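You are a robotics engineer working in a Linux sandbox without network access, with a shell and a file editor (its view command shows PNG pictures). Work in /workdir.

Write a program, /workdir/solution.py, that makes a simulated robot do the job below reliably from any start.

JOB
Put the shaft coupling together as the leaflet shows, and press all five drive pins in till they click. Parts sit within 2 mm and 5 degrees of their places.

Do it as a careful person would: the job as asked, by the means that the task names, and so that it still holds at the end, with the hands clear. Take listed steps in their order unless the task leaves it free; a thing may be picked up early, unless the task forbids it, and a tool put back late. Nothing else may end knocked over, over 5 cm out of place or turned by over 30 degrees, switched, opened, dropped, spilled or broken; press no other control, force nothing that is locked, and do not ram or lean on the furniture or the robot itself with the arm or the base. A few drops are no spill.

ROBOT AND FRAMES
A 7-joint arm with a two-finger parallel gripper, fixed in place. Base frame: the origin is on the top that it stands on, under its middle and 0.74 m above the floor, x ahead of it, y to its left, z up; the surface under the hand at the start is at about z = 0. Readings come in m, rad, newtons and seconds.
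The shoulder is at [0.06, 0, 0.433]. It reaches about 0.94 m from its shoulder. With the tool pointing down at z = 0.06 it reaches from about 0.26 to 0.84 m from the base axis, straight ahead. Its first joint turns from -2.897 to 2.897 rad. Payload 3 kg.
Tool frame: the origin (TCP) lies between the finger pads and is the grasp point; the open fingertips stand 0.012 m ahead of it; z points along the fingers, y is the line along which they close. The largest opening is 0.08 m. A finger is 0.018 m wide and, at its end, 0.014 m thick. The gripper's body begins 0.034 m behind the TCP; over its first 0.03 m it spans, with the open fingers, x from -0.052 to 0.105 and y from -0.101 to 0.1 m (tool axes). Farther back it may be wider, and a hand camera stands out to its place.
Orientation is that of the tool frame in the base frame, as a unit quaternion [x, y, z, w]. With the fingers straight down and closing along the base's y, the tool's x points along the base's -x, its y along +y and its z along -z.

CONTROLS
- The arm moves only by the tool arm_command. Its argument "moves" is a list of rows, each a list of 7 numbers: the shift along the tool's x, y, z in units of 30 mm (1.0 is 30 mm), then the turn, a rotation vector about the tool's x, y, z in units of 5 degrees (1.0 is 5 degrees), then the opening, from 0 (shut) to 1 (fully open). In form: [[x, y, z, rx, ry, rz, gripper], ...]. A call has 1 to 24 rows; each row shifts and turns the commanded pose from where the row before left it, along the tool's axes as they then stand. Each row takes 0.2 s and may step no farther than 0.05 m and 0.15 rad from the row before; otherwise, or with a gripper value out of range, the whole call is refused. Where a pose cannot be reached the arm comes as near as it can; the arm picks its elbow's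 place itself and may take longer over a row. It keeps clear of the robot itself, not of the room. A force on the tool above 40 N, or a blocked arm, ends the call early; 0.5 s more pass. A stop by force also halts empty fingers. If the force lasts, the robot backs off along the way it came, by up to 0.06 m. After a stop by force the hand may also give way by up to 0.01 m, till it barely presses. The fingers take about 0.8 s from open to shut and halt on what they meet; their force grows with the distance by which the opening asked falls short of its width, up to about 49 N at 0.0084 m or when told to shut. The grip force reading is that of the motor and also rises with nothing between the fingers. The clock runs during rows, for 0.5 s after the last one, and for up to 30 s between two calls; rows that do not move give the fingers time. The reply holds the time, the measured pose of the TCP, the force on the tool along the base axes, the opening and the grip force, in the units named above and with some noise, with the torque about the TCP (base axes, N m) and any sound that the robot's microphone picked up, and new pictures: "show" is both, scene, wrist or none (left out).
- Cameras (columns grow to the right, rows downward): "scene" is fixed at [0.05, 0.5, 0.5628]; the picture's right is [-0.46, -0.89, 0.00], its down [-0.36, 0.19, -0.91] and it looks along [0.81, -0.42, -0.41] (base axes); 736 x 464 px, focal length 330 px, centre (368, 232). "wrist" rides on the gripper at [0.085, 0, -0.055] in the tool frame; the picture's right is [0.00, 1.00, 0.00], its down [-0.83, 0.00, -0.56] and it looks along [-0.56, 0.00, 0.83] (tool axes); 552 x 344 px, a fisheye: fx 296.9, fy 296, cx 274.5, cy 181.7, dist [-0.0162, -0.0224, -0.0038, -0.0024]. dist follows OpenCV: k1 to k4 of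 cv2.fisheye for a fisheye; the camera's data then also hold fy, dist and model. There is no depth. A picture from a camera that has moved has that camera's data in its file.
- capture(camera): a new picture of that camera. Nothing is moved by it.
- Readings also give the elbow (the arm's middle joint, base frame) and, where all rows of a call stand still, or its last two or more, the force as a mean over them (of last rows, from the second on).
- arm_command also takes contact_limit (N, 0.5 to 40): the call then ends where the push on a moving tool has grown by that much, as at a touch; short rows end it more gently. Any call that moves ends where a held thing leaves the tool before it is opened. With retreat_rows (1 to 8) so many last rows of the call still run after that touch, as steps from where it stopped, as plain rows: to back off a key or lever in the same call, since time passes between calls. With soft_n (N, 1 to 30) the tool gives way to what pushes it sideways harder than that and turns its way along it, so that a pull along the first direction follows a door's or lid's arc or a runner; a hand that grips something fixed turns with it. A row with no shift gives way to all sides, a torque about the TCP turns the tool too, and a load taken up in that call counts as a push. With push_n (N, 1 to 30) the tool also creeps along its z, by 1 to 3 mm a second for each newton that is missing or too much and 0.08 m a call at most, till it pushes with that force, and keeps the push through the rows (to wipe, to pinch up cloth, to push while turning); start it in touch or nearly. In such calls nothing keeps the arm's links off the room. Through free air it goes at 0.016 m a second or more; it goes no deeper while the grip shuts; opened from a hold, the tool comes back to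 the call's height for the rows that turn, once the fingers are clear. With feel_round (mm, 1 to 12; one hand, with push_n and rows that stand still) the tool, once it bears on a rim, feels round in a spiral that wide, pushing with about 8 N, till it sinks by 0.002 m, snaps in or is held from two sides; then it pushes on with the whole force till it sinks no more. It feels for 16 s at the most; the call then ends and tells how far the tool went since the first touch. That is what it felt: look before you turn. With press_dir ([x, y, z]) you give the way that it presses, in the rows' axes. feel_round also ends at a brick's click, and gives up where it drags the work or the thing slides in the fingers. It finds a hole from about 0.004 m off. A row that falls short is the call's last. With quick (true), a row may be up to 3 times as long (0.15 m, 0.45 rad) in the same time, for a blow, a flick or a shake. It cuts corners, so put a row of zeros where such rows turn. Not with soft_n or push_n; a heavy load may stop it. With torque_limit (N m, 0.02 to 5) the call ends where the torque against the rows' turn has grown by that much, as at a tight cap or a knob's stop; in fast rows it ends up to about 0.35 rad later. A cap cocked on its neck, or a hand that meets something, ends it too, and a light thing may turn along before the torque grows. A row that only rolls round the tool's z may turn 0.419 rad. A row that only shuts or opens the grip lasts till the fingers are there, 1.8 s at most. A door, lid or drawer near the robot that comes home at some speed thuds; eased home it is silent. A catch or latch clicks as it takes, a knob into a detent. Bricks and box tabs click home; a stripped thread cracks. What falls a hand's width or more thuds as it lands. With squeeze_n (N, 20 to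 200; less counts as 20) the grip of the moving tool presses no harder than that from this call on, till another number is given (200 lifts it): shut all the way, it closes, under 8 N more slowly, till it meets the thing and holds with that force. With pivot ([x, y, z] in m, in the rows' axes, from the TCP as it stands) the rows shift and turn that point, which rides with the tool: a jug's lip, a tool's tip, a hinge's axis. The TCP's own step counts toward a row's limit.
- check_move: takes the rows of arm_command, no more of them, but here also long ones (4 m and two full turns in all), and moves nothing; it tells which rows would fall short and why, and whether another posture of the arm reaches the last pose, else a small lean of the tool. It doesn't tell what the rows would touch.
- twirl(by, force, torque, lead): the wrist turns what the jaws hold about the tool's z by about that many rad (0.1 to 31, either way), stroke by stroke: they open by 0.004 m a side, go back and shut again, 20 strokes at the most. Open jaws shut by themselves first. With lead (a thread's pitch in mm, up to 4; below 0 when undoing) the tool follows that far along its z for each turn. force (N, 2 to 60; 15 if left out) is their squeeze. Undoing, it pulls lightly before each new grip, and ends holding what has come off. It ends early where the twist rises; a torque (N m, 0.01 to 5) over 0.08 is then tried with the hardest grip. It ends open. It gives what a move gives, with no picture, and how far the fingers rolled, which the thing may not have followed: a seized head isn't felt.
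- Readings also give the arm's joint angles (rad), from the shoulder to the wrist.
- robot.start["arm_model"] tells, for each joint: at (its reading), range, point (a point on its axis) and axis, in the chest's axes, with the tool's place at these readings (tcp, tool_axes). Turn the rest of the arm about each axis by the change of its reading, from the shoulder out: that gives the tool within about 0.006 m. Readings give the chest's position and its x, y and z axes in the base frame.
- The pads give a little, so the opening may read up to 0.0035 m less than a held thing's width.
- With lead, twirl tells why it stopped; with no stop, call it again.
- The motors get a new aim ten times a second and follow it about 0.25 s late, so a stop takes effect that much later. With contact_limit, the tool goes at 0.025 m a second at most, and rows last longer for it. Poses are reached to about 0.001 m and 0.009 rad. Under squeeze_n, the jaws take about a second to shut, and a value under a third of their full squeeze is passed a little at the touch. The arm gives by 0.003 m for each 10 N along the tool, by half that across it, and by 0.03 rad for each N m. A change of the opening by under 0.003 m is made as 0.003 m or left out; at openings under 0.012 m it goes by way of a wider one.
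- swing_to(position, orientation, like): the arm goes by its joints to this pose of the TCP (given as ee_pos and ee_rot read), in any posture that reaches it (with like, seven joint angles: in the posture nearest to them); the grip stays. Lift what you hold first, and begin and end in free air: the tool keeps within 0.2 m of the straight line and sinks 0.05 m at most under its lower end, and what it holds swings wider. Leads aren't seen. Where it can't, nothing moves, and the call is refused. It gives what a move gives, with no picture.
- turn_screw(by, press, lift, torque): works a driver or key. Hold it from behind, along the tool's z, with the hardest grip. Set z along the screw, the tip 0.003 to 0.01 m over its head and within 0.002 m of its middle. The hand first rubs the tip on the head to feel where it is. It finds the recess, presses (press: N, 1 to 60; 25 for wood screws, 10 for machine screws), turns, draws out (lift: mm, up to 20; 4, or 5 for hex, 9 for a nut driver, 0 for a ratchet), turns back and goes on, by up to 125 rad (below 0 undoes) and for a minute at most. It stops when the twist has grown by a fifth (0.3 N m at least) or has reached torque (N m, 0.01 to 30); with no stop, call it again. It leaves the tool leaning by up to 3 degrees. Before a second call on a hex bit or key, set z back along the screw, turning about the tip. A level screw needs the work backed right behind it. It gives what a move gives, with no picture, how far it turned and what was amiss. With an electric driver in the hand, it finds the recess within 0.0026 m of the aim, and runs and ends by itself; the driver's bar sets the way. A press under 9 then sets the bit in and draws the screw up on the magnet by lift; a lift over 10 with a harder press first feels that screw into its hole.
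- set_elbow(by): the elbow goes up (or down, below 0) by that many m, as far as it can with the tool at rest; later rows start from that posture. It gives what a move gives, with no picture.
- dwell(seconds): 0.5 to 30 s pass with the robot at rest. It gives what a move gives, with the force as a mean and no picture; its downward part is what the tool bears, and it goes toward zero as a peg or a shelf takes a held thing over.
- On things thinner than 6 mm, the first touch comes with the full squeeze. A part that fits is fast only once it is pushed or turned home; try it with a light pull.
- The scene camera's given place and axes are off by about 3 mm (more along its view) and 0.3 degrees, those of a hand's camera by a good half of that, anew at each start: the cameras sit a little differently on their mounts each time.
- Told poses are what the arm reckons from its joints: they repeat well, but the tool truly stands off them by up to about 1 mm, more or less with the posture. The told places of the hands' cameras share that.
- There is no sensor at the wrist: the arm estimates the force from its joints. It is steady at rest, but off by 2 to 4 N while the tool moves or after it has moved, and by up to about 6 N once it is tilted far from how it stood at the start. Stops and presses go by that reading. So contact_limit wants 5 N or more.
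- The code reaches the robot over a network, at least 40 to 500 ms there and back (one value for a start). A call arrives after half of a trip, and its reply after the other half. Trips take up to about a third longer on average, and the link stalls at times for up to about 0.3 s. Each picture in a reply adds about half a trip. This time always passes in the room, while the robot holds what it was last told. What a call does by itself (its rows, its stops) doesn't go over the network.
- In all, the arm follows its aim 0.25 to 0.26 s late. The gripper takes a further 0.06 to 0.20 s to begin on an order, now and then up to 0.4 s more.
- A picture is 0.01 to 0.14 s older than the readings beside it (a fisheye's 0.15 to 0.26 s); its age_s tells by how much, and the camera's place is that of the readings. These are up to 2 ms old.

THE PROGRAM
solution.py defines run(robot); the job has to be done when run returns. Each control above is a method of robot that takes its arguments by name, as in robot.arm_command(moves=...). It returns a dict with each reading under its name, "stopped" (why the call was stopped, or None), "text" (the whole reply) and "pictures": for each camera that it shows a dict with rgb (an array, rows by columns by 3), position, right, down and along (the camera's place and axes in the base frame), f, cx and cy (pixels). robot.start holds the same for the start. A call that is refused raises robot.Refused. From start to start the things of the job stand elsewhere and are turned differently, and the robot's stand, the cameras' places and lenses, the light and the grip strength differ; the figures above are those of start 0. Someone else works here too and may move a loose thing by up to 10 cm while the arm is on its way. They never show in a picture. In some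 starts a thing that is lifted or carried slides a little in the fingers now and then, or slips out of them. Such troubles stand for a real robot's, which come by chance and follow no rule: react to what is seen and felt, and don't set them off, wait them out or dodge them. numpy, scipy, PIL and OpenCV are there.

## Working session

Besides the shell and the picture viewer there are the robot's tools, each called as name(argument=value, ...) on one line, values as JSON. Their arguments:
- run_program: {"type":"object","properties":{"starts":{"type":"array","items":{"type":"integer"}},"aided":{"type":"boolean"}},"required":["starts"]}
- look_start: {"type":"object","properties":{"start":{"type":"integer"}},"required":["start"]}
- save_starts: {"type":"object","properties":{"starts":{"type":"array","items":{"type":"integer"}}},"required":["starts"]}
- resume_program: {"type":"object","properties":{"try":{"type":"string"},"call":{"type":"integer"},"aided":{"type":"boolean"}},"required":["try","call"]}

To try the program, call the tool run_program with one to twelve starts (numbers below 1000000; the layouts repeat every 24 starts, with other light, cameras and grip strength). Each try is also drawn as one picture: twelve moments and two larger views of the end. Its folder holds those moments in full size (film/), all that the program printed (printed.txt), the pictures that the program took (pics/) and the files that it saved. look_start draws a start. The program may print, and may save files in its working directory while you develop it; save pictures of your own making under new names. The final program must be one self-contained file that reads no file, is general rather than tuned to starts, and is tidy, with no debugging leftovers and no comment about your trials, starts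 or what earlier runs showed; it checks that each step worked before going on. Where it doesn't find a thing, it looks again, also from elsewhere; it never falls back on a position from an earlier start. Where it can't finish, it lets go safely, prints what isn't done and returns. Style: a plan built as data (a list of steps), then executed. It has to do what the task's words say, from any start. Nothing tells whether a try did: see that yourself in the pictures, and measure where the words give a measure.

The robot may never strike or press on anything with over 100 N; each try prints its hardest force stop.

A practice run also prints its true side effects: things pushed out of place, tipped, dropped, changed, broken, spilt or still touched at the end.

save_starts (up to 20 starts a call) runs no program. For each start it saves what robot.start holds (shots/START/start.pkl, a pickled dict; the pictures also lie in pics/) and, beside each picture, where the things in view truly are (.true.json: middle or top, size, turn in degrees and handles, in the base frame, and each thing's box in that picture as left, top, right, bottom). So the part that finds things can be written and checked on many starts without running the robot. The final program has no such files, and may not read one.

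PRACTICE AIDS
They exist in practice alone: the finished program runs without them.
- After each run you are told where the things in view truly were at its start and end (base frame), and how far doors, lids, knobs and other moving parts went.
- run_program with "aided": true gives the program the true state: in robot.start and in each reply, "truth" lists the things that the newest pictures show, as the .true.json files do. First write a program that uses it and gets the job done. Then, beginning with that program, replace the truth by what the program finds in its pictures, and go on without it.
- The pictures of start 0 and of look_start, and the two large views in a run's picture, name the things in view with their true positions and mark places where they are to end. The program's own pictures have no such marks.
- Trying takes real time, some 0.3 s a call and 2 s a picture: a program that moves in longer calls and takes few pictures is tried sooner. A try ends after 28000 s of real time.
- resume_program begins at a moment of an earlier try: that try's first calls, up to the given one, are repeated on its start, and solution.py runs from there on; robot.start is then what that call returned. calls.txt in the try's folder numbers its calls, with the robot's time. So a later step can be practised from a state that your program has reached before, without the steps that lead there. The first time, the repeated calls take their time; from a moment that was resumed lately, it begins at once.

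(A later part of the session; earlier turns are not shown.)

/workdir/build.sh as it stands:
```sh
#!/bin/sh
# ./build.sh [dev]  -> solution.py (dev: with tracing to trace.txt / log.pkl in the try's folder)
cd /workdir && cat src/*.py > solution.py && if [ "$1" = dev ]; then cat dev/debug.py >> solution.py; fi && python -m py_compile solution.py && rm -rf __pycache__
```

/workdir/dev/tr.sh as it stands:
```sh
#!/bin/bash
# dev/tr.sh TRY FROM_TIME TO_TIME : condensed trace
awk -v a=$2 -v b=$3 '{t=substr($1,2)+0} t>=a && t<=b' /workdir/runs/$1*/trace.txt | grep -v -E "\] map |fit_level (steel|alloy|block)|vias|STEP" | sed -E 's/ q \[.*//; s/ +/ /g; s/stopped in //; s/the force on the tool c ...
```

run_program(starts=[84,85,86,87,88,89,90,91,92,93,94,95])

```text
start 84: the program ran to its end; ended at 1036 s after 519 calls; force stops 0; side effects: none; picture: runs/027_start84/film.png
truly, at the start (base frame, m): steel coupling half middle [0.278, 0.483, 0.023], turned 12.0 degrees; centring plug middle [0.152, 0.491, 0.02], turned -176.0 degrees; alloy coupling half middle [0.192, 0.232, 0.019], turned -87.0 degrees; buffer bush middle [0.343, 0.696, 0.01], turned -62.0 degrees; buffer bush middle [0.449, 0.495, 0.01], turned 64.0 degrees; buffer bush middle [0.214, 0.743, 0.01], turned -86.0 degrees; buffer bush middle [0.438, 0.546, 0.01], turned 29.0 degrees; buffer bush middle [0.414, 0.412, 0.01], turned -37.0 degrees; drive pin middle [0.505, 0.401, 0.008], turned 17.0 degrees; drive pin middle [0.222, 0.318, 0.008], turned -164.0 degrees; drive pin middle [0.5, 0.11, 0.008], turned 167.0 degrees; drive pin middle [0.472, 0.166, 0.008], turned -4.0 degrees; drive pin middle [0.379, 0.121, 0.008], turned 135.0 degrees; pin block middle [0.414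, 0.216, 0.013], turned -83.0 degrees; shaft coupling leaflet middle [0.634, 0.432, 0.133], turned -91.0 degrees
truly, at the end (base frame, m): steel coupling half middle [0.278, 0.483, 0.023], turned 12.0 degrees; centring plug middle [0.278, 0.483, 0.048], turned 162.0 degrees; alloy coupling half middle [0.278, 0.483, 0.069], turned 12.0 degrees; drive pin middle [0.299, 0.448, 0.052], turned -36.0 degrees; drive pin middle [0.252, 0.453, 0.052], turned -150.0 degrees; drive pin middle [0.242, 0.499, 0.052], turned 1.0 degrees; drive pin middle [0.317, 0.491, 0.052], turned 33.0 degrees; drive pin middle [0.282, 0.523, 0.052], turned 84.0 degrees; pin block middle [0.414, 0.216, 0.013], turned -83.0 degrees; shaft coupling leaflet middle [0.634, 0.432, 0.133], turned -91.0 degrees
put the alloy half on, keyway over keyway: the arm was stopped: stopped in row 3: the held thing left the tool; the commanded pose is now the measured one
The coupling is assembled and all five pins have clicked.

start 85: the program ran to its end; ended at 1139 s after 521 calls; force stops 0; side effects: none; picture: runs/027_start85/film.png
truly, at the start (base frame, m): steel coupling half middle [0.154, 0.718, 0.023], turned 86.0 degrees; centring plug middle [0.214, 0.574, 0.02], turned 143.0 degrees; alloy coupling half middle [0.218, 0.235, 0.019], turned 58.0 degrees; buffer bush middle [0.153, 0.561, 0.01], turned -2.0 degrees; buffer bush middle [0.303, 0.629, 0.01], turned 17.0 degrees; buffer bush middle [0.247, 0.802, 0.01], turned 90.0 degrees; buffer bush middle [0.269, 0.503, 0.01], turned -104.0 degrees; buffer bush middle [0.368, 0.42, 0.01], turned 96.0 degrees; drive pin middle [0.13, 0.488, 0.008], turned 40.0 degrees; drive pin middle [0.358, 0.048,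 0.008], turned 14.0 degrees; drive pin middle [0.435, 0.116, 0.008], turned 163.0 degrees; drive pin middle [0.478, 0.184, 0.008], turned -14.0 degrees; drive pin middle [0.333, 0.35, 0.008], turned 38.0 degrees; shaft coupling leaflet middle [0.56, 0.478, 0.133], turned -91.0 degrees
truly, at the end (base frame, m): steel coupling half middle [0.247, 0.685, 0.023], turned 84.0 degrees; centring plug middle [0.246, 0.685, 0.048], turned 144.0 degrees; alloy coupling half middle [0.247, 0.686, 0.069], turned 84.0 degrees; drive pin middle [0.251, 0.725, 0.052], turned -70.0 degrees; drive pin middle [0.21, 0.702, 0.052], turned 162.0 degrees; drive pin middle [0.267, 0.651, 0.052], turned -36.0 degrees; drive pin middle [0.22, 0.656, 0.052], turned -115.0 degrees; drive pin middle [0.286, 0.694, 0.052], turned -27.0 degrees; shaft coupling leaflet middle [0.56, 0.478, 0.133], turned -91.0 degrees
put bush 1 into a pocket: the steel isn't where it was
The coupling is assembled and all five pins have clicked.

start 86: the program ran to its end; ended at 1429 s after 750 calls; force stops 1, the hardest at 40 N; side effects: none; picture: runs/027_start86/film.png
truly, at the start (base frame, m): steel coupling half middle [0.39, 0.175, 0.023], turned -17.0 degrees; centring plug middle [0.597, 0.04, 0.02], turned 139.0 degrees; alloy coupling half middle [0.311, -0.125, 0.019], turned -47.0 degrees; buffer bush middle [0.738, 0.273, 0.01], turned -54.0 degrees; buffer bush middle [0.524, 0.01, 0.01], turned 157.0 degrees; buffer bush middle [0.719, 0.131, 0.01], turned 67.0 degrees; buffer bush middle [0.834, 0.319, 0.01], turned 90.0 degrees; buffer bush middle [0.557, 0.252, 0.01], turned -116.0 degrees; drive pin middle [0.566, 0.12, 0.008], turned -45.0 degrees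; drive pin middle [0.69, -0.007, 0.008], turned -26.0 degrees; drive pin middle [0.45, -0.044, 0.008], turned -61.0 degrees; drive pin middle [0.431, -0.3, 0.008], turned -78.0 degrees; drive pin middle [0.29, -0.002, 0.008], turned -153.0 degrees
truly, at the end (base frame, m): steel coupling half middle [0.385, 0.173, 0.023], turned -17.0 degrees; centring plug middle [0.385, 0.173, 0.048], turned 162.0 degrees; alloy coupling half middle [0.385, 0.174, 0.069], turned -17.0 degrees; drive pin middle [0.408, 0.206, 0.052], turned -90.0 degrees; drive pin middle [0.423, 0.162, 0.052], turned -7.0 degrees; drive pin middle [0.347, 0.16, 0.052], turned 24.0 degrees; drive pin middle [0.386, 0.133, 0.052], turned -57.0 degrees; drive pin middle [0.361, 0.205, 0.052], turned 119.0 degrees; pin block middle [0.417, -0.191, 0.013], turned -135.0 degrees
put the plug into the bore: the plug doesn't go in
put the plug into the bore: the plug doesn't go in
set pin 3 into its hole: the arm was stopped: stopped in row 4: the held thing left the tool; the commanded pose is now the measured one
set pin 5 into its hole: the arm was stopped: the held thing left the tool; the commanded pose is now the measured one
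The coupling is assembled and all five pins have clicked.

start 87: the program ran to its end; ended at 991 s after 521 calls; force stops 0; side effects: none; picture: runs/027_start87/film.png
truly, at the start (base frame, m): steel coupling half middle [0.238, 0.268, 0.023], turned 34.0 degrees; centring plug middle [0.434, 0.321, 0.02], turned -85.0 degrees; alloy coupling half middle [0.305, 0.071, 0.019], turned -102.0 degrees; buffer bush middle [0.295, 0.673, 0.01], turned 136.0 degrees; buffer bush middle [0.33, 0.507, 0.01], turned 5.0 degrees; buffer bush middle [0.341, 0.442, 0.01], turned 153.0 degrees; buffer bush middle [0.5, 0.62, 0.01], turned 26.0 degrees; buffer bush middle [0.413, 0.395, 0.01], turned -1.0 degrees; drive pin middle [0.46, 0.247, 0.008], turned -84.0 degrees; drive pin middle [0.485, 0.143, 0.008], turned -167.0 degrees; drive pin middle [0.393, 0.261, 0.008], turned 131.0 degrees; drive pin middle [0.53, -0.072, 0.008], turned -78.0 degrees; drive pin middle [0.394, -0.132, 0.008], turned -26.0 degrees; shaft coupling leaflet middle [0.628, 0.343, 0.133], turned -89.0 degrees
truly, at the end (base frame, m): steel coupling half middle [0.238, 0.268, 0.023], turned 34.0 degrees; centring plug middle [0.238, 0.268, 0.048], turned -62.0 degrees; alloy coupling half middle [0.238, 0.268, 0.069], turned 34.0 degrees; drive pin middle [0.227, 0.307, 0.052], turned 103.0 degrees; drive pin middle [0.271, 0.291, 0.052], turned 57.0 degrees; drive pin middle [0.224, 0.231, 0.052], turned 45.0 degrees; drive pin middle [0.269, 0.244, 0.052], turned -27.0 degrees; drive pin middle [0.198, 0.27, 0.052], turned 51.0 degrees; pin block middle [0.43, 0.06, 0.013], turned -90.0 degrees; shaft coupling leaflet middle [0.628, 0.343, 0.133], turned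 -89.0 degrees
The coupling is assembled and all five pins have clicked.

start 88: the program ran to its end; ended at 931 s after 460 calls; force stops 0; side effects: none; picture: runs/027_start88/film.png
truly, at the start (base frame, m): steel coupling half middle [0.434, 0.06, 0.023], turned -49.0 degrees; centring plug middle [0.646, 0.05, 0.02], turned 140.0 degrees; alloy coupling half middle [0.266, -0.113, 0.019], turned 138.0 degrees; buffer bush middle [0.458, -0.072, 0.01], turned 45.0 degrees; buffer bush middle [0.791, 0.156, 0.01], turned 60.0 degrees; buffer bush middle [0.554, 0.093, 0.01], turned -151.0 degrees; buffer bush middle [0.574, 0.328, 0.01], turned -134.0 degrees; buffer bush middle [0.692, 0.267, 0.01], turned 67.0 degrees; drive pin middle [0.516, -0.176, 0.008], turned -7.0 degrees; drive pin middle [0.506, 0.139, 0.008], turned 124.0 degrees; drive pin middle [0.373, -0.072, 0.008], turned -6.0 degrees; drive pin middle [0.535, -0.111, 0.008], turned -92.0 degrees; drive pin middle [0.332, 0.019, 0.008], turned 0.0 degrees; pin block middle [0.383, -0.241, 0.013], turned -138.0 degrees; shaft coupling leaflet middle [0.677, -0.212, 0.133], turned -136.0 degrees
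truly, at the end (base frame, m): steel coupling half middle [0.434, 0.06, 0.023], turned -49.0 degrees; centring plug middle [0.434, 0.06, 0.048], turned 131.0 degrees; alloy coupling half middle [0.434, 0.06, 0.069], turned -49.0 degrees; drive pin middle [0.43, 0.1, 0.052], turned 60.0 degrees; drive pin middle [0.413, 0.025, 0.052], turned -108.0 degrees; drive pin middle [0.46, 0.03, 0.052], turned -50.0 degrees; drive pin middle [0.395, 0.069, 0.052], turned 2.0 degrees; drive pin middle [0.471, 0.075, 0.052], turned 0.0 degrees; shaft coupling leaflet middle [0.677, -0.212, 0.133], turned -136.0 degrees; pin block middle [0.383, -0.241, 0.013], turned -138.0 degrees
The coupling is assembled and all five pins have clicked.

start 89: the program ran to its end; ended at 1000 s after 536 calls; force stops 0; side effects: none; picture: runs/027_start89/film.png
truly, at the start (base frame, m): steel coupling half middle [0.399, 0.384, 0.023], turned 9.0 degrees; centring plug middle [0.167, 0.331, 0.02], turned 13.0 degrees; alloy coupling half middle [0.246, 0.131, 0.019], turned 99.0 degrees; buffer bush middle [0.303, 0.643, 0.01], turned -86.0 degrees; buffer bush middle [0.403, 0.725, 0.01], turned 109.0 degrees; buffer bush middle [0.2, 0.488, 0.01], turned 124.0 degrees; buffer bush middle [0.446, 0.536, 0.01], turned -82.0 degrees; buffer bush middle [0.266, 0.366, 0.01], turned 24.0 degrees; drive pin middle [0.337, 0.01, 0.008], turned -92.0 degrees; drive pin middle [0.39, -0.017, 0.008], turned -92.0 degrees; drive pin middle [0.507, 0.004, 0.008], turned -64.0 degrees; drive pin middle [0.315, 0.25, 0.008], turned -166.0 degrees; drive pin middle [0.497, 0.134, 0.008], turned -37.0 degrees
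truly, at the end (base frame, m): steel coupling half middle [0.399, 0.384, 0.023], turned 9.0 degrees; centring plug middle [0.399, 0.384, 0.048], turned 12.0 degrees; alloy coupling half middle [0.399, 0.385, 0.069], turned 9.0 degrees; drive pin middle [0.417, 0.349, 0.052], turned -62.0 degrees; drive pin middle [0.371, 0.356, 0.052], turned 80.0 degrees; drive pin middle [0.439, 0.391, 0.052], turned 55.0 degrees; drive pin middle [0.364, 0.403, 0.052], turned 117.0 degrees; drive pin middle [0.406, 0.424, 0.052], turned 47.0 degrees; shaft coupling leaflet middle [0.614, 0.506, 0.133], turned -86.0 degrees; pin block middle [0.43, 0.16, 0.013], turned -90.0 degrees
put bush 4 into a pocket: the arm was stopped: the held thing left the tool; the commanded pose is now the measured one
set pin 3 into its hole: the arm was stopped: the held thing left the tool; the commanded pose is now the measured one
The coupling is assembled and all five pins have clicked.

start 90: the program ran to its end; ended at 899 s after 499 calls; force stops 0; side effects: none; picture: runs/027_start90/film.png
truly, at the start (base frame, m): steel coupling half middle [0.226, 0.292, 0.023], turned 138.0 degrees; centring plug middle [0.346, 0.44, 0.02], turned -89.0 degrees; alloy coupling half middle [0.3, -0.064, 0.019], turned 21.0 degrees; buffer bush middle [0.287, 0.457, 0.01], turned 31.0 degrees; buffer bush middle [0.26, 0.589, 0.01], turned 23.0 degrees; buffer bush middle [0.41, 0.619, 0.01], turned 37.0 degrees; buffer bush middle [0.261, 0.661, 0.01], turned -81.0 degrees; buffer bush middle [0.377, 0.72, 0.01], turned 168.0 degrees; drive pin middle [0.459, 0.441, 0.008], turned -120.0 degrees; drive pin middle [0.372, 0.205, 0.008], turned -5.0 degrees; drive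 pin middle [0.303, 0.07, 0.008], turned 140.0 degrees; drive pin middle [0.473, 0.276, 0.008], turned 5.0 degrees; drive pin middle [0.457, -0.053, 0.008], turned -19.0 degrees; shaft coupling leaflet middle [0.613, 0.317, 0.133], turned -89.0 degrees; pin block middle [0.446, 0.13, 0.013], turned -87.0 degrees
truly, at the end (base frame, m): steel coupling half middle [0.226, 0.292, 0.023], turned 138.0 degrees; centring plug middle [0.226, 0.292, 0.048], turned -100.0 degrees; alloy coupling half middle [0.226, 0.292, 0.069], turned 138.0 degrees; drive pin middle [0.266, 0.288, 0.052], turned 33.0 degrees; drive pin middle [0.196, 0.319, 0.052], turned 119.0 degrees; drive pin middle [0.191, 0.272, 0.052], turned 50.0 degrees; drive pin middle [0.242, 0.329, 0.052], turned 70.0 degrees; drive pin middle [0.234, 0.253, 0.052], turned 56.0 degrees; pin block middle [0.446, 0.13, 0.013], turned -87.0 degrees; shaft coupling leaflet middle [0.613, 0.317, 0.133], turned -89.0 degrees
The coupling is assembled and all five pins have clicked.

start 91: the program ran to its end; ended at 1076 s after 504 calls; force stops 0; side effects: none; picture: runs/027_start91/film.png
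truly, at the start (base frame, m): steel coupling half middle [0.725, 0.28, 0.023], turned 47.0 degrees; centring plug middle [0.406, 0.105, 0.02], turned -139.0 degrees; alloy coupling half middle [0.291, -0.134, 0.019], turned -25.0 degrees; buffer bush middle [0.602, 0.258, 0.01], turned 95.0 degrees; buffer bush middle [0.626, 0.456, 0.01], turned -9.0 degrees; buffer bush middle [0.669, 0.186, 0.01], turned 172.0 degrees; buffer bush middle [0.582, 0.047, 0.01], turned 98.0 degrees; buffer bush middle [0.846, 0.248, 0.01], turned 16.0 degrees; drive pin middle [0.814, 0.147, 0.008], turned 136.0 degrees; drive pin middle [0.619, -0.011, 0.008], turned -98.0 degrees; drive pin middle [0.552, -0.133, 0.008], turned -152.0 degrees; drive pin middle [0.631, 0.114, 0.008], turned 4.0 degrees; drive pin middle [0.465, 0.012, 0.008], turned 123.0 degrees
truly, at the end (base frame, m): steel coupling half middle [0.725, 0.28, 0.023], turned 47.0 degrees; centring plug middle [0.725, 0.28, 0.048], turned -82.0 degrees; alloy coupling half middle [0.725, 0.28, 0.069], turned 47.0 degrees; drive pin middle [0.752, 0.309, 0.052], turned -156.0 degrees; drive pin middle [0.761, 0.263, 0.052], turned -25.0 degrees; drive pin middle [0.72, 0.24, 0.052], turned -72.0 degrees; drive pin middle [0.685, 0.272, 0.052], turned -170.0 degrees; drive pin middle [0.705, 0.315, 0.052], turned 149.0 degrees; shaft coupling leaflet middle [0.802, -0.079, 0.133], turned -134.0 degrees
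The coupling is assembled and all five pins have clicked.

start 92: the program ran to its end; ended at 917 s after 453 calls; force stops 0; side effects: none; picture: runs/027_start92/film.png
truly, at the start (base frame, m): steel coupling half middle [0.276, 0.472, 0.023], turned 83.0 degrees; centring plug middle [0.26, 0.261, 0.02], turned -163.0 degrees; alloy coupling half middle [0.211, 0.086, 0.019], turned 170.0 degrees; buffer bush middle [0.28, 0.346, 0.01], turned 59.0 degrees; buffer bush middle [0.328, 0.761, 0.01], turned 87.0 degrees; buffer bush middle [0.266, 0.725, 0.01], turned 56.0 degrees; buffer bush middle [0.461, 0.677, 0.01], turned -87.0 degrees; buffer bush middle [0.352, 0.615, 0.01], turned 126.0 degrees; drive pin middle [0.455, 0.467, 0.008], turned 65.0 degrees; drive pin middle [0.464, 0.422, 0.008], turned -31.0 degrees; drive pin middle [0.464, 0.389, 0.008], turned 58.0 degrees; drive pin middle [0.319, 0.187, 0.008], turned -96.0 degrees; drive pin middle [0.414, 0.41, 0.008], turned 179.0 degrees; pin block middle [0.43, 0.21, 0.013], turned -90.0 degrees; shaft coupling leaflet middle [0.619, 0.417, 0.133], turned -89.0 degrees; rust guard aerosol can middle [0.67, -0.1, 0.095], turned -110.0 degrees
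truly, at the end (base frame, m): steel coupling half middle [0.276, 0.472, 0.023], turned 84.0 degrees; centring plug middle [0.276, 0.472, 0.048], turned -160.0 degrees; alloy coupling half middle [0.276, 0.472, 0.069], turned 84.0 degrees; drive pin middle [0.249, 0.442, 0.052], turned -125.0 degrees; drive pin middle [0.315, 0.48, 0.052], turned 38.0 degrees; drive pin middle [0.28, 0.511, 0.052], turned 53.0 degrees; drive pin middle [0.239, 0.488, 0.052], turned 127.0 degrees; drive pin middle [0.296, 0.437, 0.052], turned -80.0 degrees; shaft coupling leaflet middle [0.619, 0.417, 0.133], turned -89.0 degrees; pin block middle [0.43, 0.21, 0.013], turned -90.0 degrees
The coupling is assembled and all five pins have clicked.

start 93: the program ran to its end; ended at 805 s after 456 calls; force stops 0; side effects: none; picture: runs/027_start93/film.png
truly, at the start (base frame, m): steel coupling half middle [0.595, 0.093, 0.023], turned -55.0 degrees; centring plug middle [0.442, 0.093, 0.02], turned 46.0 degrees; alloy coupling half middle [0.283, -0.078, 0.019], turned -153.0 degrees; buffer bush middle [0.584, 0.322, 0.01], turned -173.0 degrees; buffer bush middle [0.647, 0.18, 0.01], turned 64.0 degrees; buffer bush middle [0.747, 0.118, 0.01], turned 101.0 degrees; buffer bush middle [0.685, 0.289, 0.01], turned 149.0 degrees; buffer bush middle [0.593, 0.233, 0.01], turned -74.0 degrees; drive pin middle [0.709, 0.048, 0.008], turned -131.0 degrees; drive pin middle [0.555, -0.194, 0.008], turned 102.0 degrees; drive pin middle [0.556, -0.144, 0.008], turned 37.0 degrees; drive pin middle [0.466, 0.179, 0.008], turned -77.0 degrees; drive pin middle [0.351, 0.048, 0.008], turned 78.0 degrees; pin block middle [0.487, -0.146, 0.013], turned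 -129.0 degrees
truly, at the end (base frame, m): steel coupling half middle [0.595, 0.093, 0.023], turned -54.0 degrees; centring plug middle [0.595, 0.093, 0.048], turned 23.0 degrees; alloy coupling half middle [0.595, 0.093, 0.069], turned -54.0 degrees; drive pin middle [0.618, 0.061, 0.052], turned -72.0 degrees; drive pin middle [0.595, 0.133, 0.052], turned 124.0 degrees; drive pin middle [0.633, 0.105, 0.052], turned 159.0 degrees; drive pin middle [0.557, 0.105, 0.052], turned 120.0 degrees; drive pin middle [0.571, 0.061, 0.052], turned -95.0 degrees; shaft coupling leaflet middle [0.854, 0.011, 0.133], turned -137.0 degrees; pin block middle [0.487, -0.146, 0.013], turned -129.0 degrees
set pin 5 into its hole: the arm was stopped: stopped in row 3: the held thing left the tool; the commanded pose is now the measured one
The coupling is assembled and all five pins have clicked.

start 94: the program ran to its end; ended at 1094 s after 479 calls; force stops 0; side effects: none; picture: runs/027_start94/film.png
truly, at the start (base frame, m): steel coupling half middle [0.527, 0.043, 0.023], turned 41.0 degrees; centring plug middle [0.636, 0.086, 0.02], turned 77.0 degrees; alloy coupling half middle [0.239, 0.049, 0.019], turned -76.0 degrees; buffer bush middle [0.56, -0.055, 0.01], turned -147.0 degrees; buffer bush middle [0.832, -0.002, 0.01], turned 83.0 degrees; buffer bush middle [0.669, 0.322, 0.01], turned 113.0 degrees; buffer bush middle [0.568, 0.156, 0.01], turned -85.0 degrees; buffer bush middle [0.777, 0.058, 0.01], turned -106.0 degrees; drive pin middle [0.411, 0.071, 0.008], turned -101.0 degrees; drive pin middle [0.389, -0.153, 0.008], turned -14.0 degrees; drive pin middle [0.436, -0.01, 0.008], turned -83.0 degrees; drive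 pin middle [0.254, -0.317, 0.008], turned -162.0 degrees; drive pin middle [0.243, -0.24, 0.008], turned -106.0 degrees; shaft coupling leaflet middle [0.654, -0.199, 0.133], turned -138.0 degrees; pin block middle [0.417, -0.191, 0.013], turned -135.0 degrees
truly, at the end (base frame, m): steel coupling half middle [0.527, 0.043, 0.023], turned 41.0 degrees; centring plug middle [0.527, 0.043, 0.048], turned 70.0 degrees; alloy coupling half middle [0.527, 0.043, 0.069], turned 41.0 degrees; drive pin middle [0.561, 0.022, 0.052], turned -33.0 degrees; drive pin middle [0.511, 0.08, 0.052], turned 110.0 degrees; drive pin middle [0.557, 0.069, 0.052], turned 32.0 degrees; drive pin middle [0.487, 0.04, 0.052], turned -173.0 degrees; drive pin middle [0.518, 0.004, 0.052], turned -102.0 degrees; shaft coupling leaflet middle [0.654, -0.199, 0.133], turned -138.0 degrees; pin block middle [0.417, -0.191, 0.013], turned -135.0 degrees
The coupling is assembled and all five pins have clicked.

start 95: the program ran to its end; ended at 1353 s after 696 calls; force stops 1, the hardest at 40 N; side effects: none; picture: runs/027_start95/film.png
truly, at the start (base frame, m): steel coupling half middle [0.17, 0.333, 0.023], turned -150.0 degrees; centring plug middle [0.226, 0.555, 0.02], turned 109.0 degrees; alloy coupling half middle [0.223, 0.122, 0.019], turned 68.0 degrees; buffer bush middle [0.143, 0.563, 0.01], turned 66.0 degrees; buffer bush middle [0.318, 0.695, 0.01], turned 136.0 degrees; buffer bush middle [0.358, 0.517, 0.01], turned -128.0 degrees; buffer bush middle [0.189, 0.654, 0.01], turned 106.0 degrees; buffer bush middle [0.298, 0.362, 0.01], turned -116.0 degrees; drive pin middle [0.326, 0.081, 0.008], turned 90.0 degrees; drive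 pin middle [0.285, 0.479, 0.008], turned 110.0 degrees; drive pin middle [0.404, 0.358, 0.008], turned 68.0 degrees; drive pin middle [0.462, 0.106, 0.008], turned 141.0 degrees; drive pin middle [0.435, 0.227, 0.008], turned 124.0 degrees; shaft coupling leaflet middle [0.582, 0.352, 0.133], turned -89.0 degrees; pin block middle [0.38, 0.16, 0.013], turned -90.0 degrees
truly, at the end (base frame, m): steel coupling half middle [0.17, 0.333, 0.023], turned -150.0 degrees; centring plug middle [0.17, 0.333, 0.048], turned 118.0 degrees; alloy coupling half middle [0.17, 0.333, 0.069], turned -150.0 degrees; drive pin middle [0.186, 0.37, 0.052], turned 82.0 degrees; drive pin middle [0.178, 0.294, 0.052], turned 146.0 degrees; drive pin middle [0.14, 0.36, 0.052], turned 131.0 degrees; drive pin middle [0.135, 0.313, 0.052], turned 74.0 degrees; drive pin middle [0.21, 0.329, 0.052], turned 13.0 degrees; pin block middle [0.38, 0.16, 0.013], turned -90.0 degrees; shaft coupling leaflet middle [0.582, 0.352, 0.133], turned -89.0 degrees
put bush 1 into a pocket: the arm was stopped: stopped in row 3: the held thing left the tool; the commanded pose is now the measured one
put bush 5 into a pocket: the arm was stopped: the held thing left the tool; the commanded pose is now the measured one
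set pin 1 into its hole: the arm was stopped: the held thing left the tool; the commanded pose is now the measured one
set pin 2 into its hole: the arm was stopped: stopped in row 4: the held thing left the tool; the commanded pose is now the measured one
The coupling is assembled and all five pins have clicked.
```

```bash
cd /workdir; cp solution.py dev/solution_24of24.py; cp -r src dev/src_027; ls runs/027_start86/pics | grep png | tr '\n' ' '; cat runs/027_start86/pics/$(ls runs/027_start86/pics | grep json | sed -n 30p); grep -c . runs/027_start86/calls.txt; sed -n 120,135p runs/027_start86/calls.txt
```

```text
000_scene.png 000_wrist.png 005_wrist.png 007_wrist.png 010_wrist.png 012_wrist.png 015_wrist.png 017_wrist.png 020_wrist.png 025_wrist.png 031_wrist.png 034_wrist.png 039_wrist.png 049_wrist.png 059_wrist.png 062_wrist.png 071_wrist.png 081_wrist.png 086_wrist.png 097_wrist.png 106_wrist.png 110_wrist.png 120_wrist.png 138_wrist.png 143_wrist.png 154_wrist.png 163_wrist.png 166_wrist.png 175_wrist.png 201_wrist.png 254_wrist.png 256_wrist.png 258_wrist.png 260_wrist.png 262_wrist.png 264_wrist.png 267_wrist.png 271_wrist.png 276_wrist.png 279_wrist.png 288_wrist.png 313_wrist.png 365_wrist.png 368_wrist.png 370_wrist.png 372_wrist.png 374_wrist.png 376_wrist.png 378_wrist.png 380_wrist.png 383_wrist.png 385_wrist.png 387_wrist.png 389_wrist.png 391_wrist.png 396_wrist.png 400_wrist.png 404_wrist.png 412_wrist.png 420_wrist.png 423_wrist.png 427_wrist.png 436_wrist.png 444_wrist.png 449_wrist.png 459_wrist.png 467_wrist.png 470_wrist.png 493_wrist.png 505_wrist.png 513_wrist.png 517_wrist.png 538_wrist.png 551_wrist.png 553_wrist.png 555_wrist.png 557_wrist.png 560_wrist.png 562_wrist.png 564_wrist.png 568_wrist.png 572_wrist.png 578_wrist.png 594_wrist.png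 605_wrist.png 614_wrist.png 618_wrist.png 637_wrist.png 653_wrist.png 655_wrist.png 665_wrist.png 673_wrist.png 679_wrist.png 698_wrist.png 716_wrist.png 728_wrist.png 730_wrist.png 732_wrist.png 734_wrist.png 736_wrist.png 738_wrist.png 740_wrist.png 744_wrist.png 749_wrist.png 752_wrist.png 767_wrist.png 777_wrist.png 785_wrist.png 789_wrist.png 807_wrist.png {"position": [0.3387, 0.153, 0.2174], "right": [-0.373, 0.9278, 0.0032], "down": [0.8765, 0.3513, 0.3293], "along": [0.3043, 0.1255, -0.9443], "f": 296.9, "cx": 274.5, "cy": 181.7, "fy": 296.0, "dist": [-0.0162, -0.0224, -0.0038, -0.0024], "model": "fisheye", "age_s": 0.227}750
120 257.9 s arm_command
121 259.4 s arm_command
122 260.4 s arm_command
123 261.9 s arm_command
124 264.3 s swing_to
125 266.5 s swing_to
126 268.7 s swing_to
127 269.6 s arm_command
128 272.4 s arm_command
129 273.5 s arm_command
130 274.4 s arm_command
131 276.7 s arm_command
132 278.2 s arm_command
133 279.5 s arm_command
134 281.0 s arm_command
135 281.9 s arm_command
```

```bash
cd /workdir && python - <<'E'
import cv2,numpy as np
ims=[]
for n in (166,175,201,279,288,313,412,420,423):
    im=cv2.imread(f'runs/027_start86/pics/{n:03d}_wrist.png'); cv2.putText(im,str(n),(5,20),0,.7,(0,255,0),2); ims.append(im)
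cv2.imwrite('pics/a.png',np.vstack([np.hstack(ims[i:i+3]) for i in (0,3,6)]))
E
```

```text
(no output)
```

View /workdir/pics/a.png

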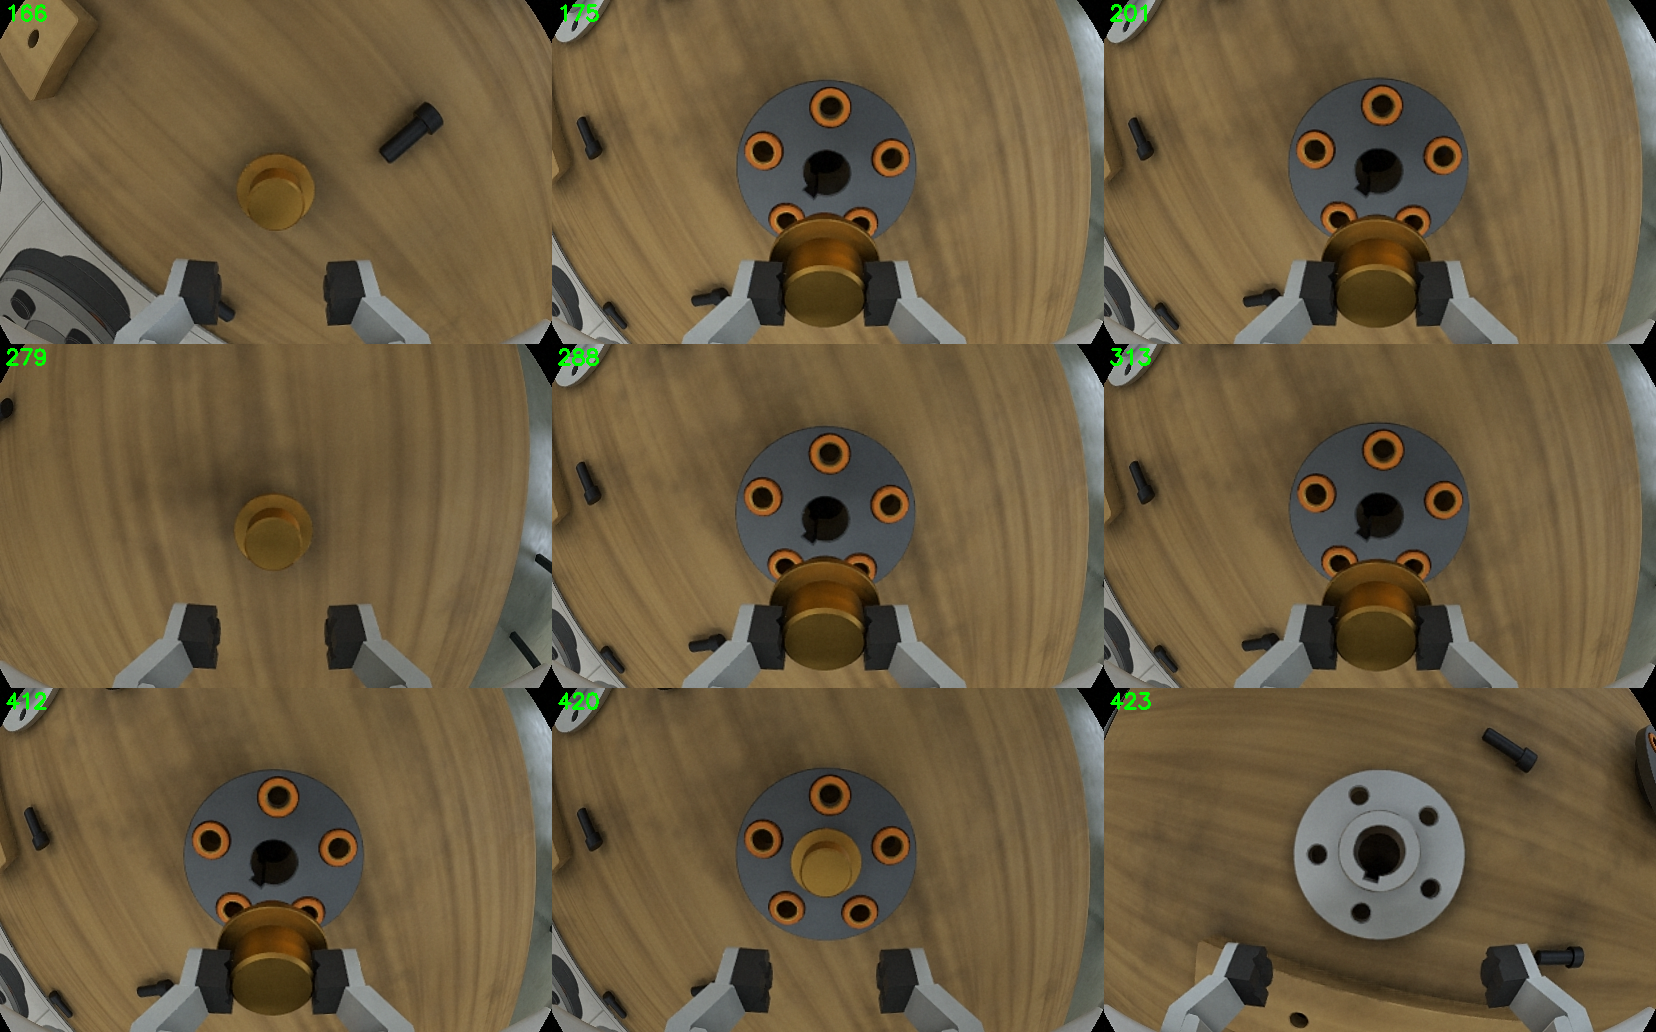

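```bash
cd /workdir && ./build.sh dev && echo "
del PLAN[9:]
ATTEMPTS = 2" >> solution.py && sed -n 1,200p dev/debug.py | cut -c1-220 | head -90; grep -h "insert " runs/02[1-5]*/trace.txt | grep -c True;  grep -h "insert " runs/02[1-5]*/trace.txt | grep False; W=170 dev/tr.sh 025_start44 700 800 | head -30
```

```text
# ===== development tracing (not part of the final program) =====
import pickle as _pk, time as _time, traceback as _tb
np.set_printoptions(precision=2, suppress=True, linewidth=200)
_T0 = _time.time(); _LOG = []; _JOB = []; _NV = [0]
_KIND = {'steel': 'steel', 'alloy': 'alloy', 'centr': 'plug', 'buffe': 'bush', 'drive': 'pin', 'pin b': 'block'}
_OUT = open('trace.txt', 'w'); _ALL = open('all.txt', 'w')
def _say(*a):
    print(f"[{_JOB[0].arm.reading['time']:.0f}]", *a, file=_OUT, flush=True)
def _tilt(T): return np.degrees(np.arcsin(np.clip(T[2, 0], -1, 1)))
_fit0 = fit; _QUIET = [False]
def fit(thing, views, others, doubt, axes=np.eye(3), search=None, mount_error=None):
    pose, sup = _fit0(thing, views, others, doubt, axes, search, mount_error)
    t = Thing(thing.kind, pose); tr = ''
    c = [x for x in getattr(views[-1], 'truth', None) or [] if _KIND.get(x['name'][:5]) == thing.kind]
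    if c:
        x = min(c, key=lambda x: np.linalg.norm(t.middle - x['centre'])); tr = f"TRUE-ERR {(t.middle - x['centre']) * 1000}"
        if thing.kind in ('steel', 'alloy'): tr += f" yaw {wrap(t.yaw - x['yaw'] * DEG) / DEG:.1f}"
    import sys; who = sys._getframe(1).f_code.co_name
    if who == 'refined': who = 'fit_level'; _QUIET[0] = search[0] == 0.012 and thing.kind in ('bush', 'plug', 'pin')
    else: _QUIET[0] = False
    if _QUIET[0]: return pose, sup
    rv = Rotation.from_matrix(pose[:3, :3] @ thing.pose[:3, :3].T).as_rotvec() @ axes / DEG
    _say(f"  {who} {thing.kind} v{views[-1].number} sup {sup:.2f} d {(t.middle - thing.middle) @ axes * 1000} r {rv}", tr, '' if mount_error is None else f'mount {mount_error[:3] * 1000} {mount_error[3:] / DEG}')
    _LOG.append(('fit', who, thing.kind, thing.pose.copy(), [v.number for v in views], [(o.kind, o.pose.copy(), o is thing.host) for o in others], list(doubt), axes, search, pose.copy(), sup))
    return pose, sup
_pic0 = Arm.picture
def _picture(self):
    p = _pic0(self); _NV[0] += 1; p['number'] = _NV[0]; p['truth'] = self.reading.get('truth')
    q = dict(p); q['rgb'] = cv2.imencode('.png', p['rgb'])[1]
    _LOG.append(('pic', _NV[0], q, self.tool, self.opening, _JOB[0].wood, _JOB[0].mount_error.copy())); return p
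Arm.picture = _picture
_view0 = View.__init__
def _view(self, picture, *a):
    _view0(self, picture, *a); self.number = picture['number']; self.truth = picture['truth']
View.__init__ = _view
_call0 = Arm.call
def _call(self, control, **k):
    try: r = _call0(self, control, **k)
    except Refusal as e: _say('    REFUSED', str(e)[:80], self.joints, np.array(k.get('like', []))); raise
    rd = self.reading
    print(f"[{rd['time']:.1f}]", control, len(k.get('moves', [])), {a: b for a, b in k.items() if a not in ('moves', 'position', 'orientation', 'like')}, 'at', np.array(rd['ee_pos']) * 1000, 'F', rd['ft_force'], 'T', rd[
    odd = [l for l in rd['text'].split('\n') if 'heard' in l or 'reach' in l or 'short' in l]
    if r or odd: _say('   ', control, 'STOP' if r else '', (r or '').replace('the force on the tool changed by as much as was asked','TOUCH').split('; the commanded')[0], odd, 'F', rd['ft_force'], 'at', np.array(rd['ee_p
    if control == 'swing_to' and np.abs(self.joints - k['like']).max() > 0.15: _say('    swing posture', np.array(k['like']), '->', self.joints)
    return r
Arm.call = _call
def _wrap(cls, name, before=None, after=None):
    f = getattr(cls, name)
    def g(self, *a, **k):
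        if before: before(self, *a, **k)
        t0 = _time.process_time()
        try: r = f(self, *a, **k)
        except Setback as e:
            if not getattr(e, 'told', 0): _say('!! SETBACK in', name, e); e.told = 1
            raise
        if after: after(self, r, _time.process_time() - t0, *a, **k)
        return r
    setattr(cls, name, g)
_init0 = Job.__init__
def _init(self, robot): _init0(self, robot); _JOB[:] = [self]; _LOG.append(('start', {k: v for k, v in robot.start.items() if k != 'pictures'}))
Job.__init__ = _init
def _mapped(s, r, dt, *a):
    _say(f'map {dt:.0f}s', ' '.join(f'{t.kind}{"L" * int(t.lying)}({t.middle[0]:.3f},{t.middle[1]:.3f})' for t in s.bench.things if not t.slot), 'posts', len(s.bench.posts), 'leaflet', s.bench.leaflet is not None)
    _LOG.append(('map', [(t.kind, t.pose.copy()) for t in s.bench.things], s.bench.leaflet, s.bench.posts, s.bench.inland.astype(np.float16)))
_wrap(Job, 'read_map', after=_mapped)
_wrap(Planner, 'next_transfer', after=lambda s, t, dt, *a: t and _say(f'PLAN w{t.grip.width * 1000:.0f} {t.thing.kind} at {t.thing.middle * 1000} -> {t.slot.host.kind + str(t.slot.hole) if t.slot.host else "bench"} cost 
_wrap(Planner, 'way', after=lambda s, w, dt, *a: len(w) > 1 and _say('   vias', len(w) - 1, f'{dt:.1f}s'))
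_wrap(Job, 'insert', after=lambda s, r, dt, work, way_in, *o: _say('  insert', r, f'way {way_in * 1000:.1f} off', (s.arm.tool - work)[:3, 3] * 1000, 'F', s.arm.reading['ft_force']))
_wrap(Job, 'pick', after=lambda s, r, dt, t: _say('  pick', r, s.arm.opening))
_wrap(Job, 'push_down', after=lambda s, r, dt, *a: _say('  push', r))
for _n in ('seat', 'press', 'survey', 'study_steel', 'recover', 'move_clear'): _wrap(Job, _n)
_wrap(Job, 'take_stock', after=lambda s, r, dt, kind, v: _say('  stock', kind, [t.slot.hole for t in r]))
_wrap(Job, 'search_on_top_of', after=lambda s, r, dt, st, kind: [_say('  ON TOP', t.kind, t.middle) for t in s.bench.all(kind) if not t.slot and t.middle[2] > .026])
_wrap(Job, 'best_fit', after=lambda s, r, dt, t, v, g, *a: len(g) > 3 and _say(f'  ANY REST {t.kind} v{v[0].number} sup {r[1]:.2f}', Thing(t.kind, r[0]).middle * 1000, r[0][:3, 2]))
_wrap(Planner, 'drag', after=lambda s, r, dt, t: _say(f'DRAG {t.kind} at {t.middle * 1000} cost {r[0].cost:.1f} tilt {_tilt(r[1]):.0f} opening {r[2]:.3f}'))
_wrap(Job, 'draw_out', after=lambda s, r, dt, t: _say('  drawn to', t.middle * 1000))
_RESUME = None
_carry0 = carry_out
def carry_out(job, step):
    n = PLAN.index(step); b = job.bench
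    if _RESUME and n < _RESUME[1]: return True
    if _RESUME and n == _RESUME[1]:
        d = [e[2] for e in _pk.load(open(_RESUME[0], 'rb')) if e[:2] == ('state', n)][0]
        b.things = [Thing(k, p, None, dn) for k, p, dn, _ in d['things']]
        for t, (_, _, _, sl) in zip(b.things, d['things']): t.slot = sl and Slot(sl[0], b.things[sl[1]], *sl[2:])
        b.leaflet, b.posts, b.inland = d['leaflet'], d['posts'], d['inland'].astype(float); job.steel = b.all('steel')[0]
        job.wood, job.mount_error, job.surveys, job.arm.jaws = d['wood'], d['mount'], d['surveys'], d['jaws']; job.pressed = [b.things[i] for i in d['pressed']]
    if job.steel and job.held is None:
255
[400]   insert False way 17.2 off [-0.17  0.41 30.7 ] F [2.7, 1.2, -7.4]
[660]   insert False way 10.0 off [-0.58 -0.22 24.1 ] F [0.2, -1.2, -0.7]
[473]   insert False way 8.0 off [ 0.05  0.39 22.5 ] F [-2.1, -0.4, 1.6]
[1561]   insert False way 10.0 off [ 0.3  -0.14 24.7 ] F [-4.1, 0.0, -0.3]
[1607]   insert False way 10.0 off [ 0.65  0.08 25.  ] F [-1.3, -0.4, -1.6]
[865]   insert False way 18.0 off [-0.91 -0.24 31.35] F [-1.3, -0.4, -0.9]
[910]   insert False way 18.0 off [-0.69 -0.09 32.1 ] F [-0.5, 0.2, -3.5]
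[1269]   insert False way 18.0 off [ 0.18  0.05 32.1 ] F [0.4, -0.3, -1.6]
[783]   insert False way 18.0 off [-0.16 -0.32 31.78] F [1.0, -1.0, -3.8]
[1004]   insert False way 16.8 off [-0.54 -0.13 30.74] F [-0.5, 0.2, -3.4]
[1062]   insert False way 16.8 off [-0.42 -0.24 30.57] F [-1.4, -0.2, -4.5]
[1820]   insert False way 10.0 off [ 0.21 -0.96 23.73] F [0.5, -0.9, -0.8]
[1863]   insert False way 10.0 off [-0.56 -0.28 24.33] F [0.6, -0.6, -1.3]
[244]   insert False way 8.7 off [-0.37 -0.63 21.84] F [-0.1, 0.1, -1.0]
[747]   insert False way 18.0 off [-0.36 -0.14 32.09] F [2.4, -0.9, -3.4]
[796]   insert False way 18.0 off [-0.51 -0.16 32.14] F [0.9, -1.5, -2.6]
[701] fit_level plug v73 sup 0.49 d [0.2 -1.94 0.01] r [0. -0. -3.34] E [0.51 -0.2 -0.08] 
[701] fit_level plug v73 sup 0.97 d [-0.35 -0.07 0.11] r [0. 0. 0.17] E [0.88 0.6 -0.21] 
[701] fit_level plug v73 sup 0.97 d [0.57 -1.13 0.02] r [0. 0. -5.63] E [0.87 0.61 -0.06] 
[710] pick True 0.0269
[718] measure_grip plug v74 sup 0.65 d [1.61 -1.95 0.94] r [0. 0.32 -0. ] E [-0.2 0.82 0.46] 
[718] measure_grip plug v74 sup 0.60 d [1.86 -1.9 0.8 ] r [0. 0.94 -0. ] E [0.08 0.9 0.44] 
[725] arm_command STOP row 6: TOUCH [] F [2.3, -1.5, -1.0] at [267.6 465.7 82.6]
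[730] arm_command STOP row 8: TOUCH [] F [0.8, 0.1, -2.3] at [267.8 464.9 78.7]
[735] arm_command STOP row 6: TOUCH [] F [1.6, -0.9, -2.8] at [268.1 466.3 83.3]
[739] arm_command STOP row 6: TOUCH [] F [1.9, -1.5, -1.7] at [267.5 466.2 83. ]
[745] arm_command STOP row 10: TOUCH [] F [3.6, 0.2, -3.1] at [267.6 464.9 77.4]
[747] insert False way 18.0 off [-0.36 -0.14 32.09] F [2.4, -0.9, -3.4]
[749] measure_grip plug v75 sup 0.63 d [0.39 -0.16 -0.51] r [0. 0.27 -0. ] E [0.96 0.31 0.16] 
[749] measure_grip plug v75 sup 0.65 d [0.51 -0.12 -0.57] r [0. 1.06 -0. ] E [1.1 0.33 0.14] 
[756] arm_command STOP row 9: TOUCH [] F [1.5, -0.8, -3.8] at [267.2 465.1 77.2]
[761] arm_command STOP row 5: TOUCH [] F [0.3, 0.1, -0.9] at [269.1 464.3 84.4]
[765] arm_command STOP row 5: TOUCH [] F [1.5, 0.0, -1.4] at [268.3 467.7 84.3]
[770] arm_command STOP row 6: TOUCH [] F [2.6, -3.1, -0.5] at [266.5 466.1 83. ]
[775] arm_command STOP row 11: TOUCH [] F [0.3, 3.6, -1.8] at [266.7 465. 75.8]
[779] arm_command STOP row 5: TOUCH [] F [1.2, -0.5, -1.8] at [268.7 462.1 84.7]
[785] arm_command STOP row 5: TOUCH [] F [1.9, -0.5, -1.9] at [270.5 467.3 84.4]
[790] arm_command STOP row 5: TOUCH [] F [1.2, -0.3, -2.0] at [266.3 467.7 83.8]
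[794] arm_command STOP row 7: TOUCH [] F [2.5, -0.3, -0.7] at [266.1 464.2 82.3]
[796] insert False way 18.0 off [-0.51 -0.16 32.14] F [0.9, -1.5, -2.6]
```

run_program(starts=[86], aided=true)

```text
start 86: the program ran to its end; ended at 495 s after 265 calls; force stops 0; side effects: none; picture: runs/028_start86/film.png
truly, at the start (base frame, m): steel coupling half middle [0.39, 0.175, 0.023], turned -17.0 degrees; centring plug middle [0.597, 0.04, 0.02], turned 139.0 degrees; alloy coupling half middle [0.311, -0.125, 0.019], turned -47.0 degrees; buffer bush middle [0.738, 0.273, 0.01], turned -54.0 degrees; buffer bush middle [0.524, 0.01, 0.01], turned 157.0 degrees; buffer bush middle [0.719, 0.131, 0.01], turned 67.0 degrees; buffer bush middle [0.834, 0.319, 0.01], turned 90.0 degrees; buffer bush middle [0.557, 0.252, 0.01], turned -116.0 degrees; drive pin middle [0.566, 0.12, 0.008], turned -45.0 degrees; drive pin middle [0.69, -0.007, 0.008], turned -26.0 degrees; drive pin middle [0.45, -0.044, 0.008], turned -61.0 degrees; drive pin middle [0.431, -0.3, 0.008], turned -78.0 degrees; drive pin middle [0.29, -0.002, 0.008], turned -153.0 degrees
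truly, at the end (base frame, m): steel coupling half middle [0.389, 0.175, 0.023], turned -17.0 degrees; centring plug middle [0.49, 0.362, 0.02], turned -175.0 degrees; alloy coupling half middle [0.311, -0.125, 0.019], turned -47.0 degrees; buffer bush middle [0.389, 0.135, 0.04], turned -132.0 degrees; buffer bush middle [0.427, 0.163, 0.04], turned 179.0 degrees; buffer bush middle [0.365, 0.207, 0.04], turned 90.0 degrees; buffer bush middle [0.351, 0.162, 0.04], turned -79.0 degrees; buffer bush middle [0.412, 0.208, 0.04], turned -117.0 degrees; drive pin middle [0.566, 0.12, 0.008], turned -45.0 degrees; drive pin middle [0.69, -0.007, 0.008], turned -26.0 degrees; drive pin middle [0.45, -0.044, 0.008], turned -61.0 degrees; drive pin middle [0.431, -0.3, 0.008], turned -78.0 degrees; drive pin middle [0.29, -0.002, 0.008], turned -153.0 degrees
put the plug into the bore: the arm was stopped: stopped in row 4: the held thing left the tool; the commanded pose is now the measured one
put the plug into the bore: the plug doesn't go in
Not done: put the plug into the bore
```

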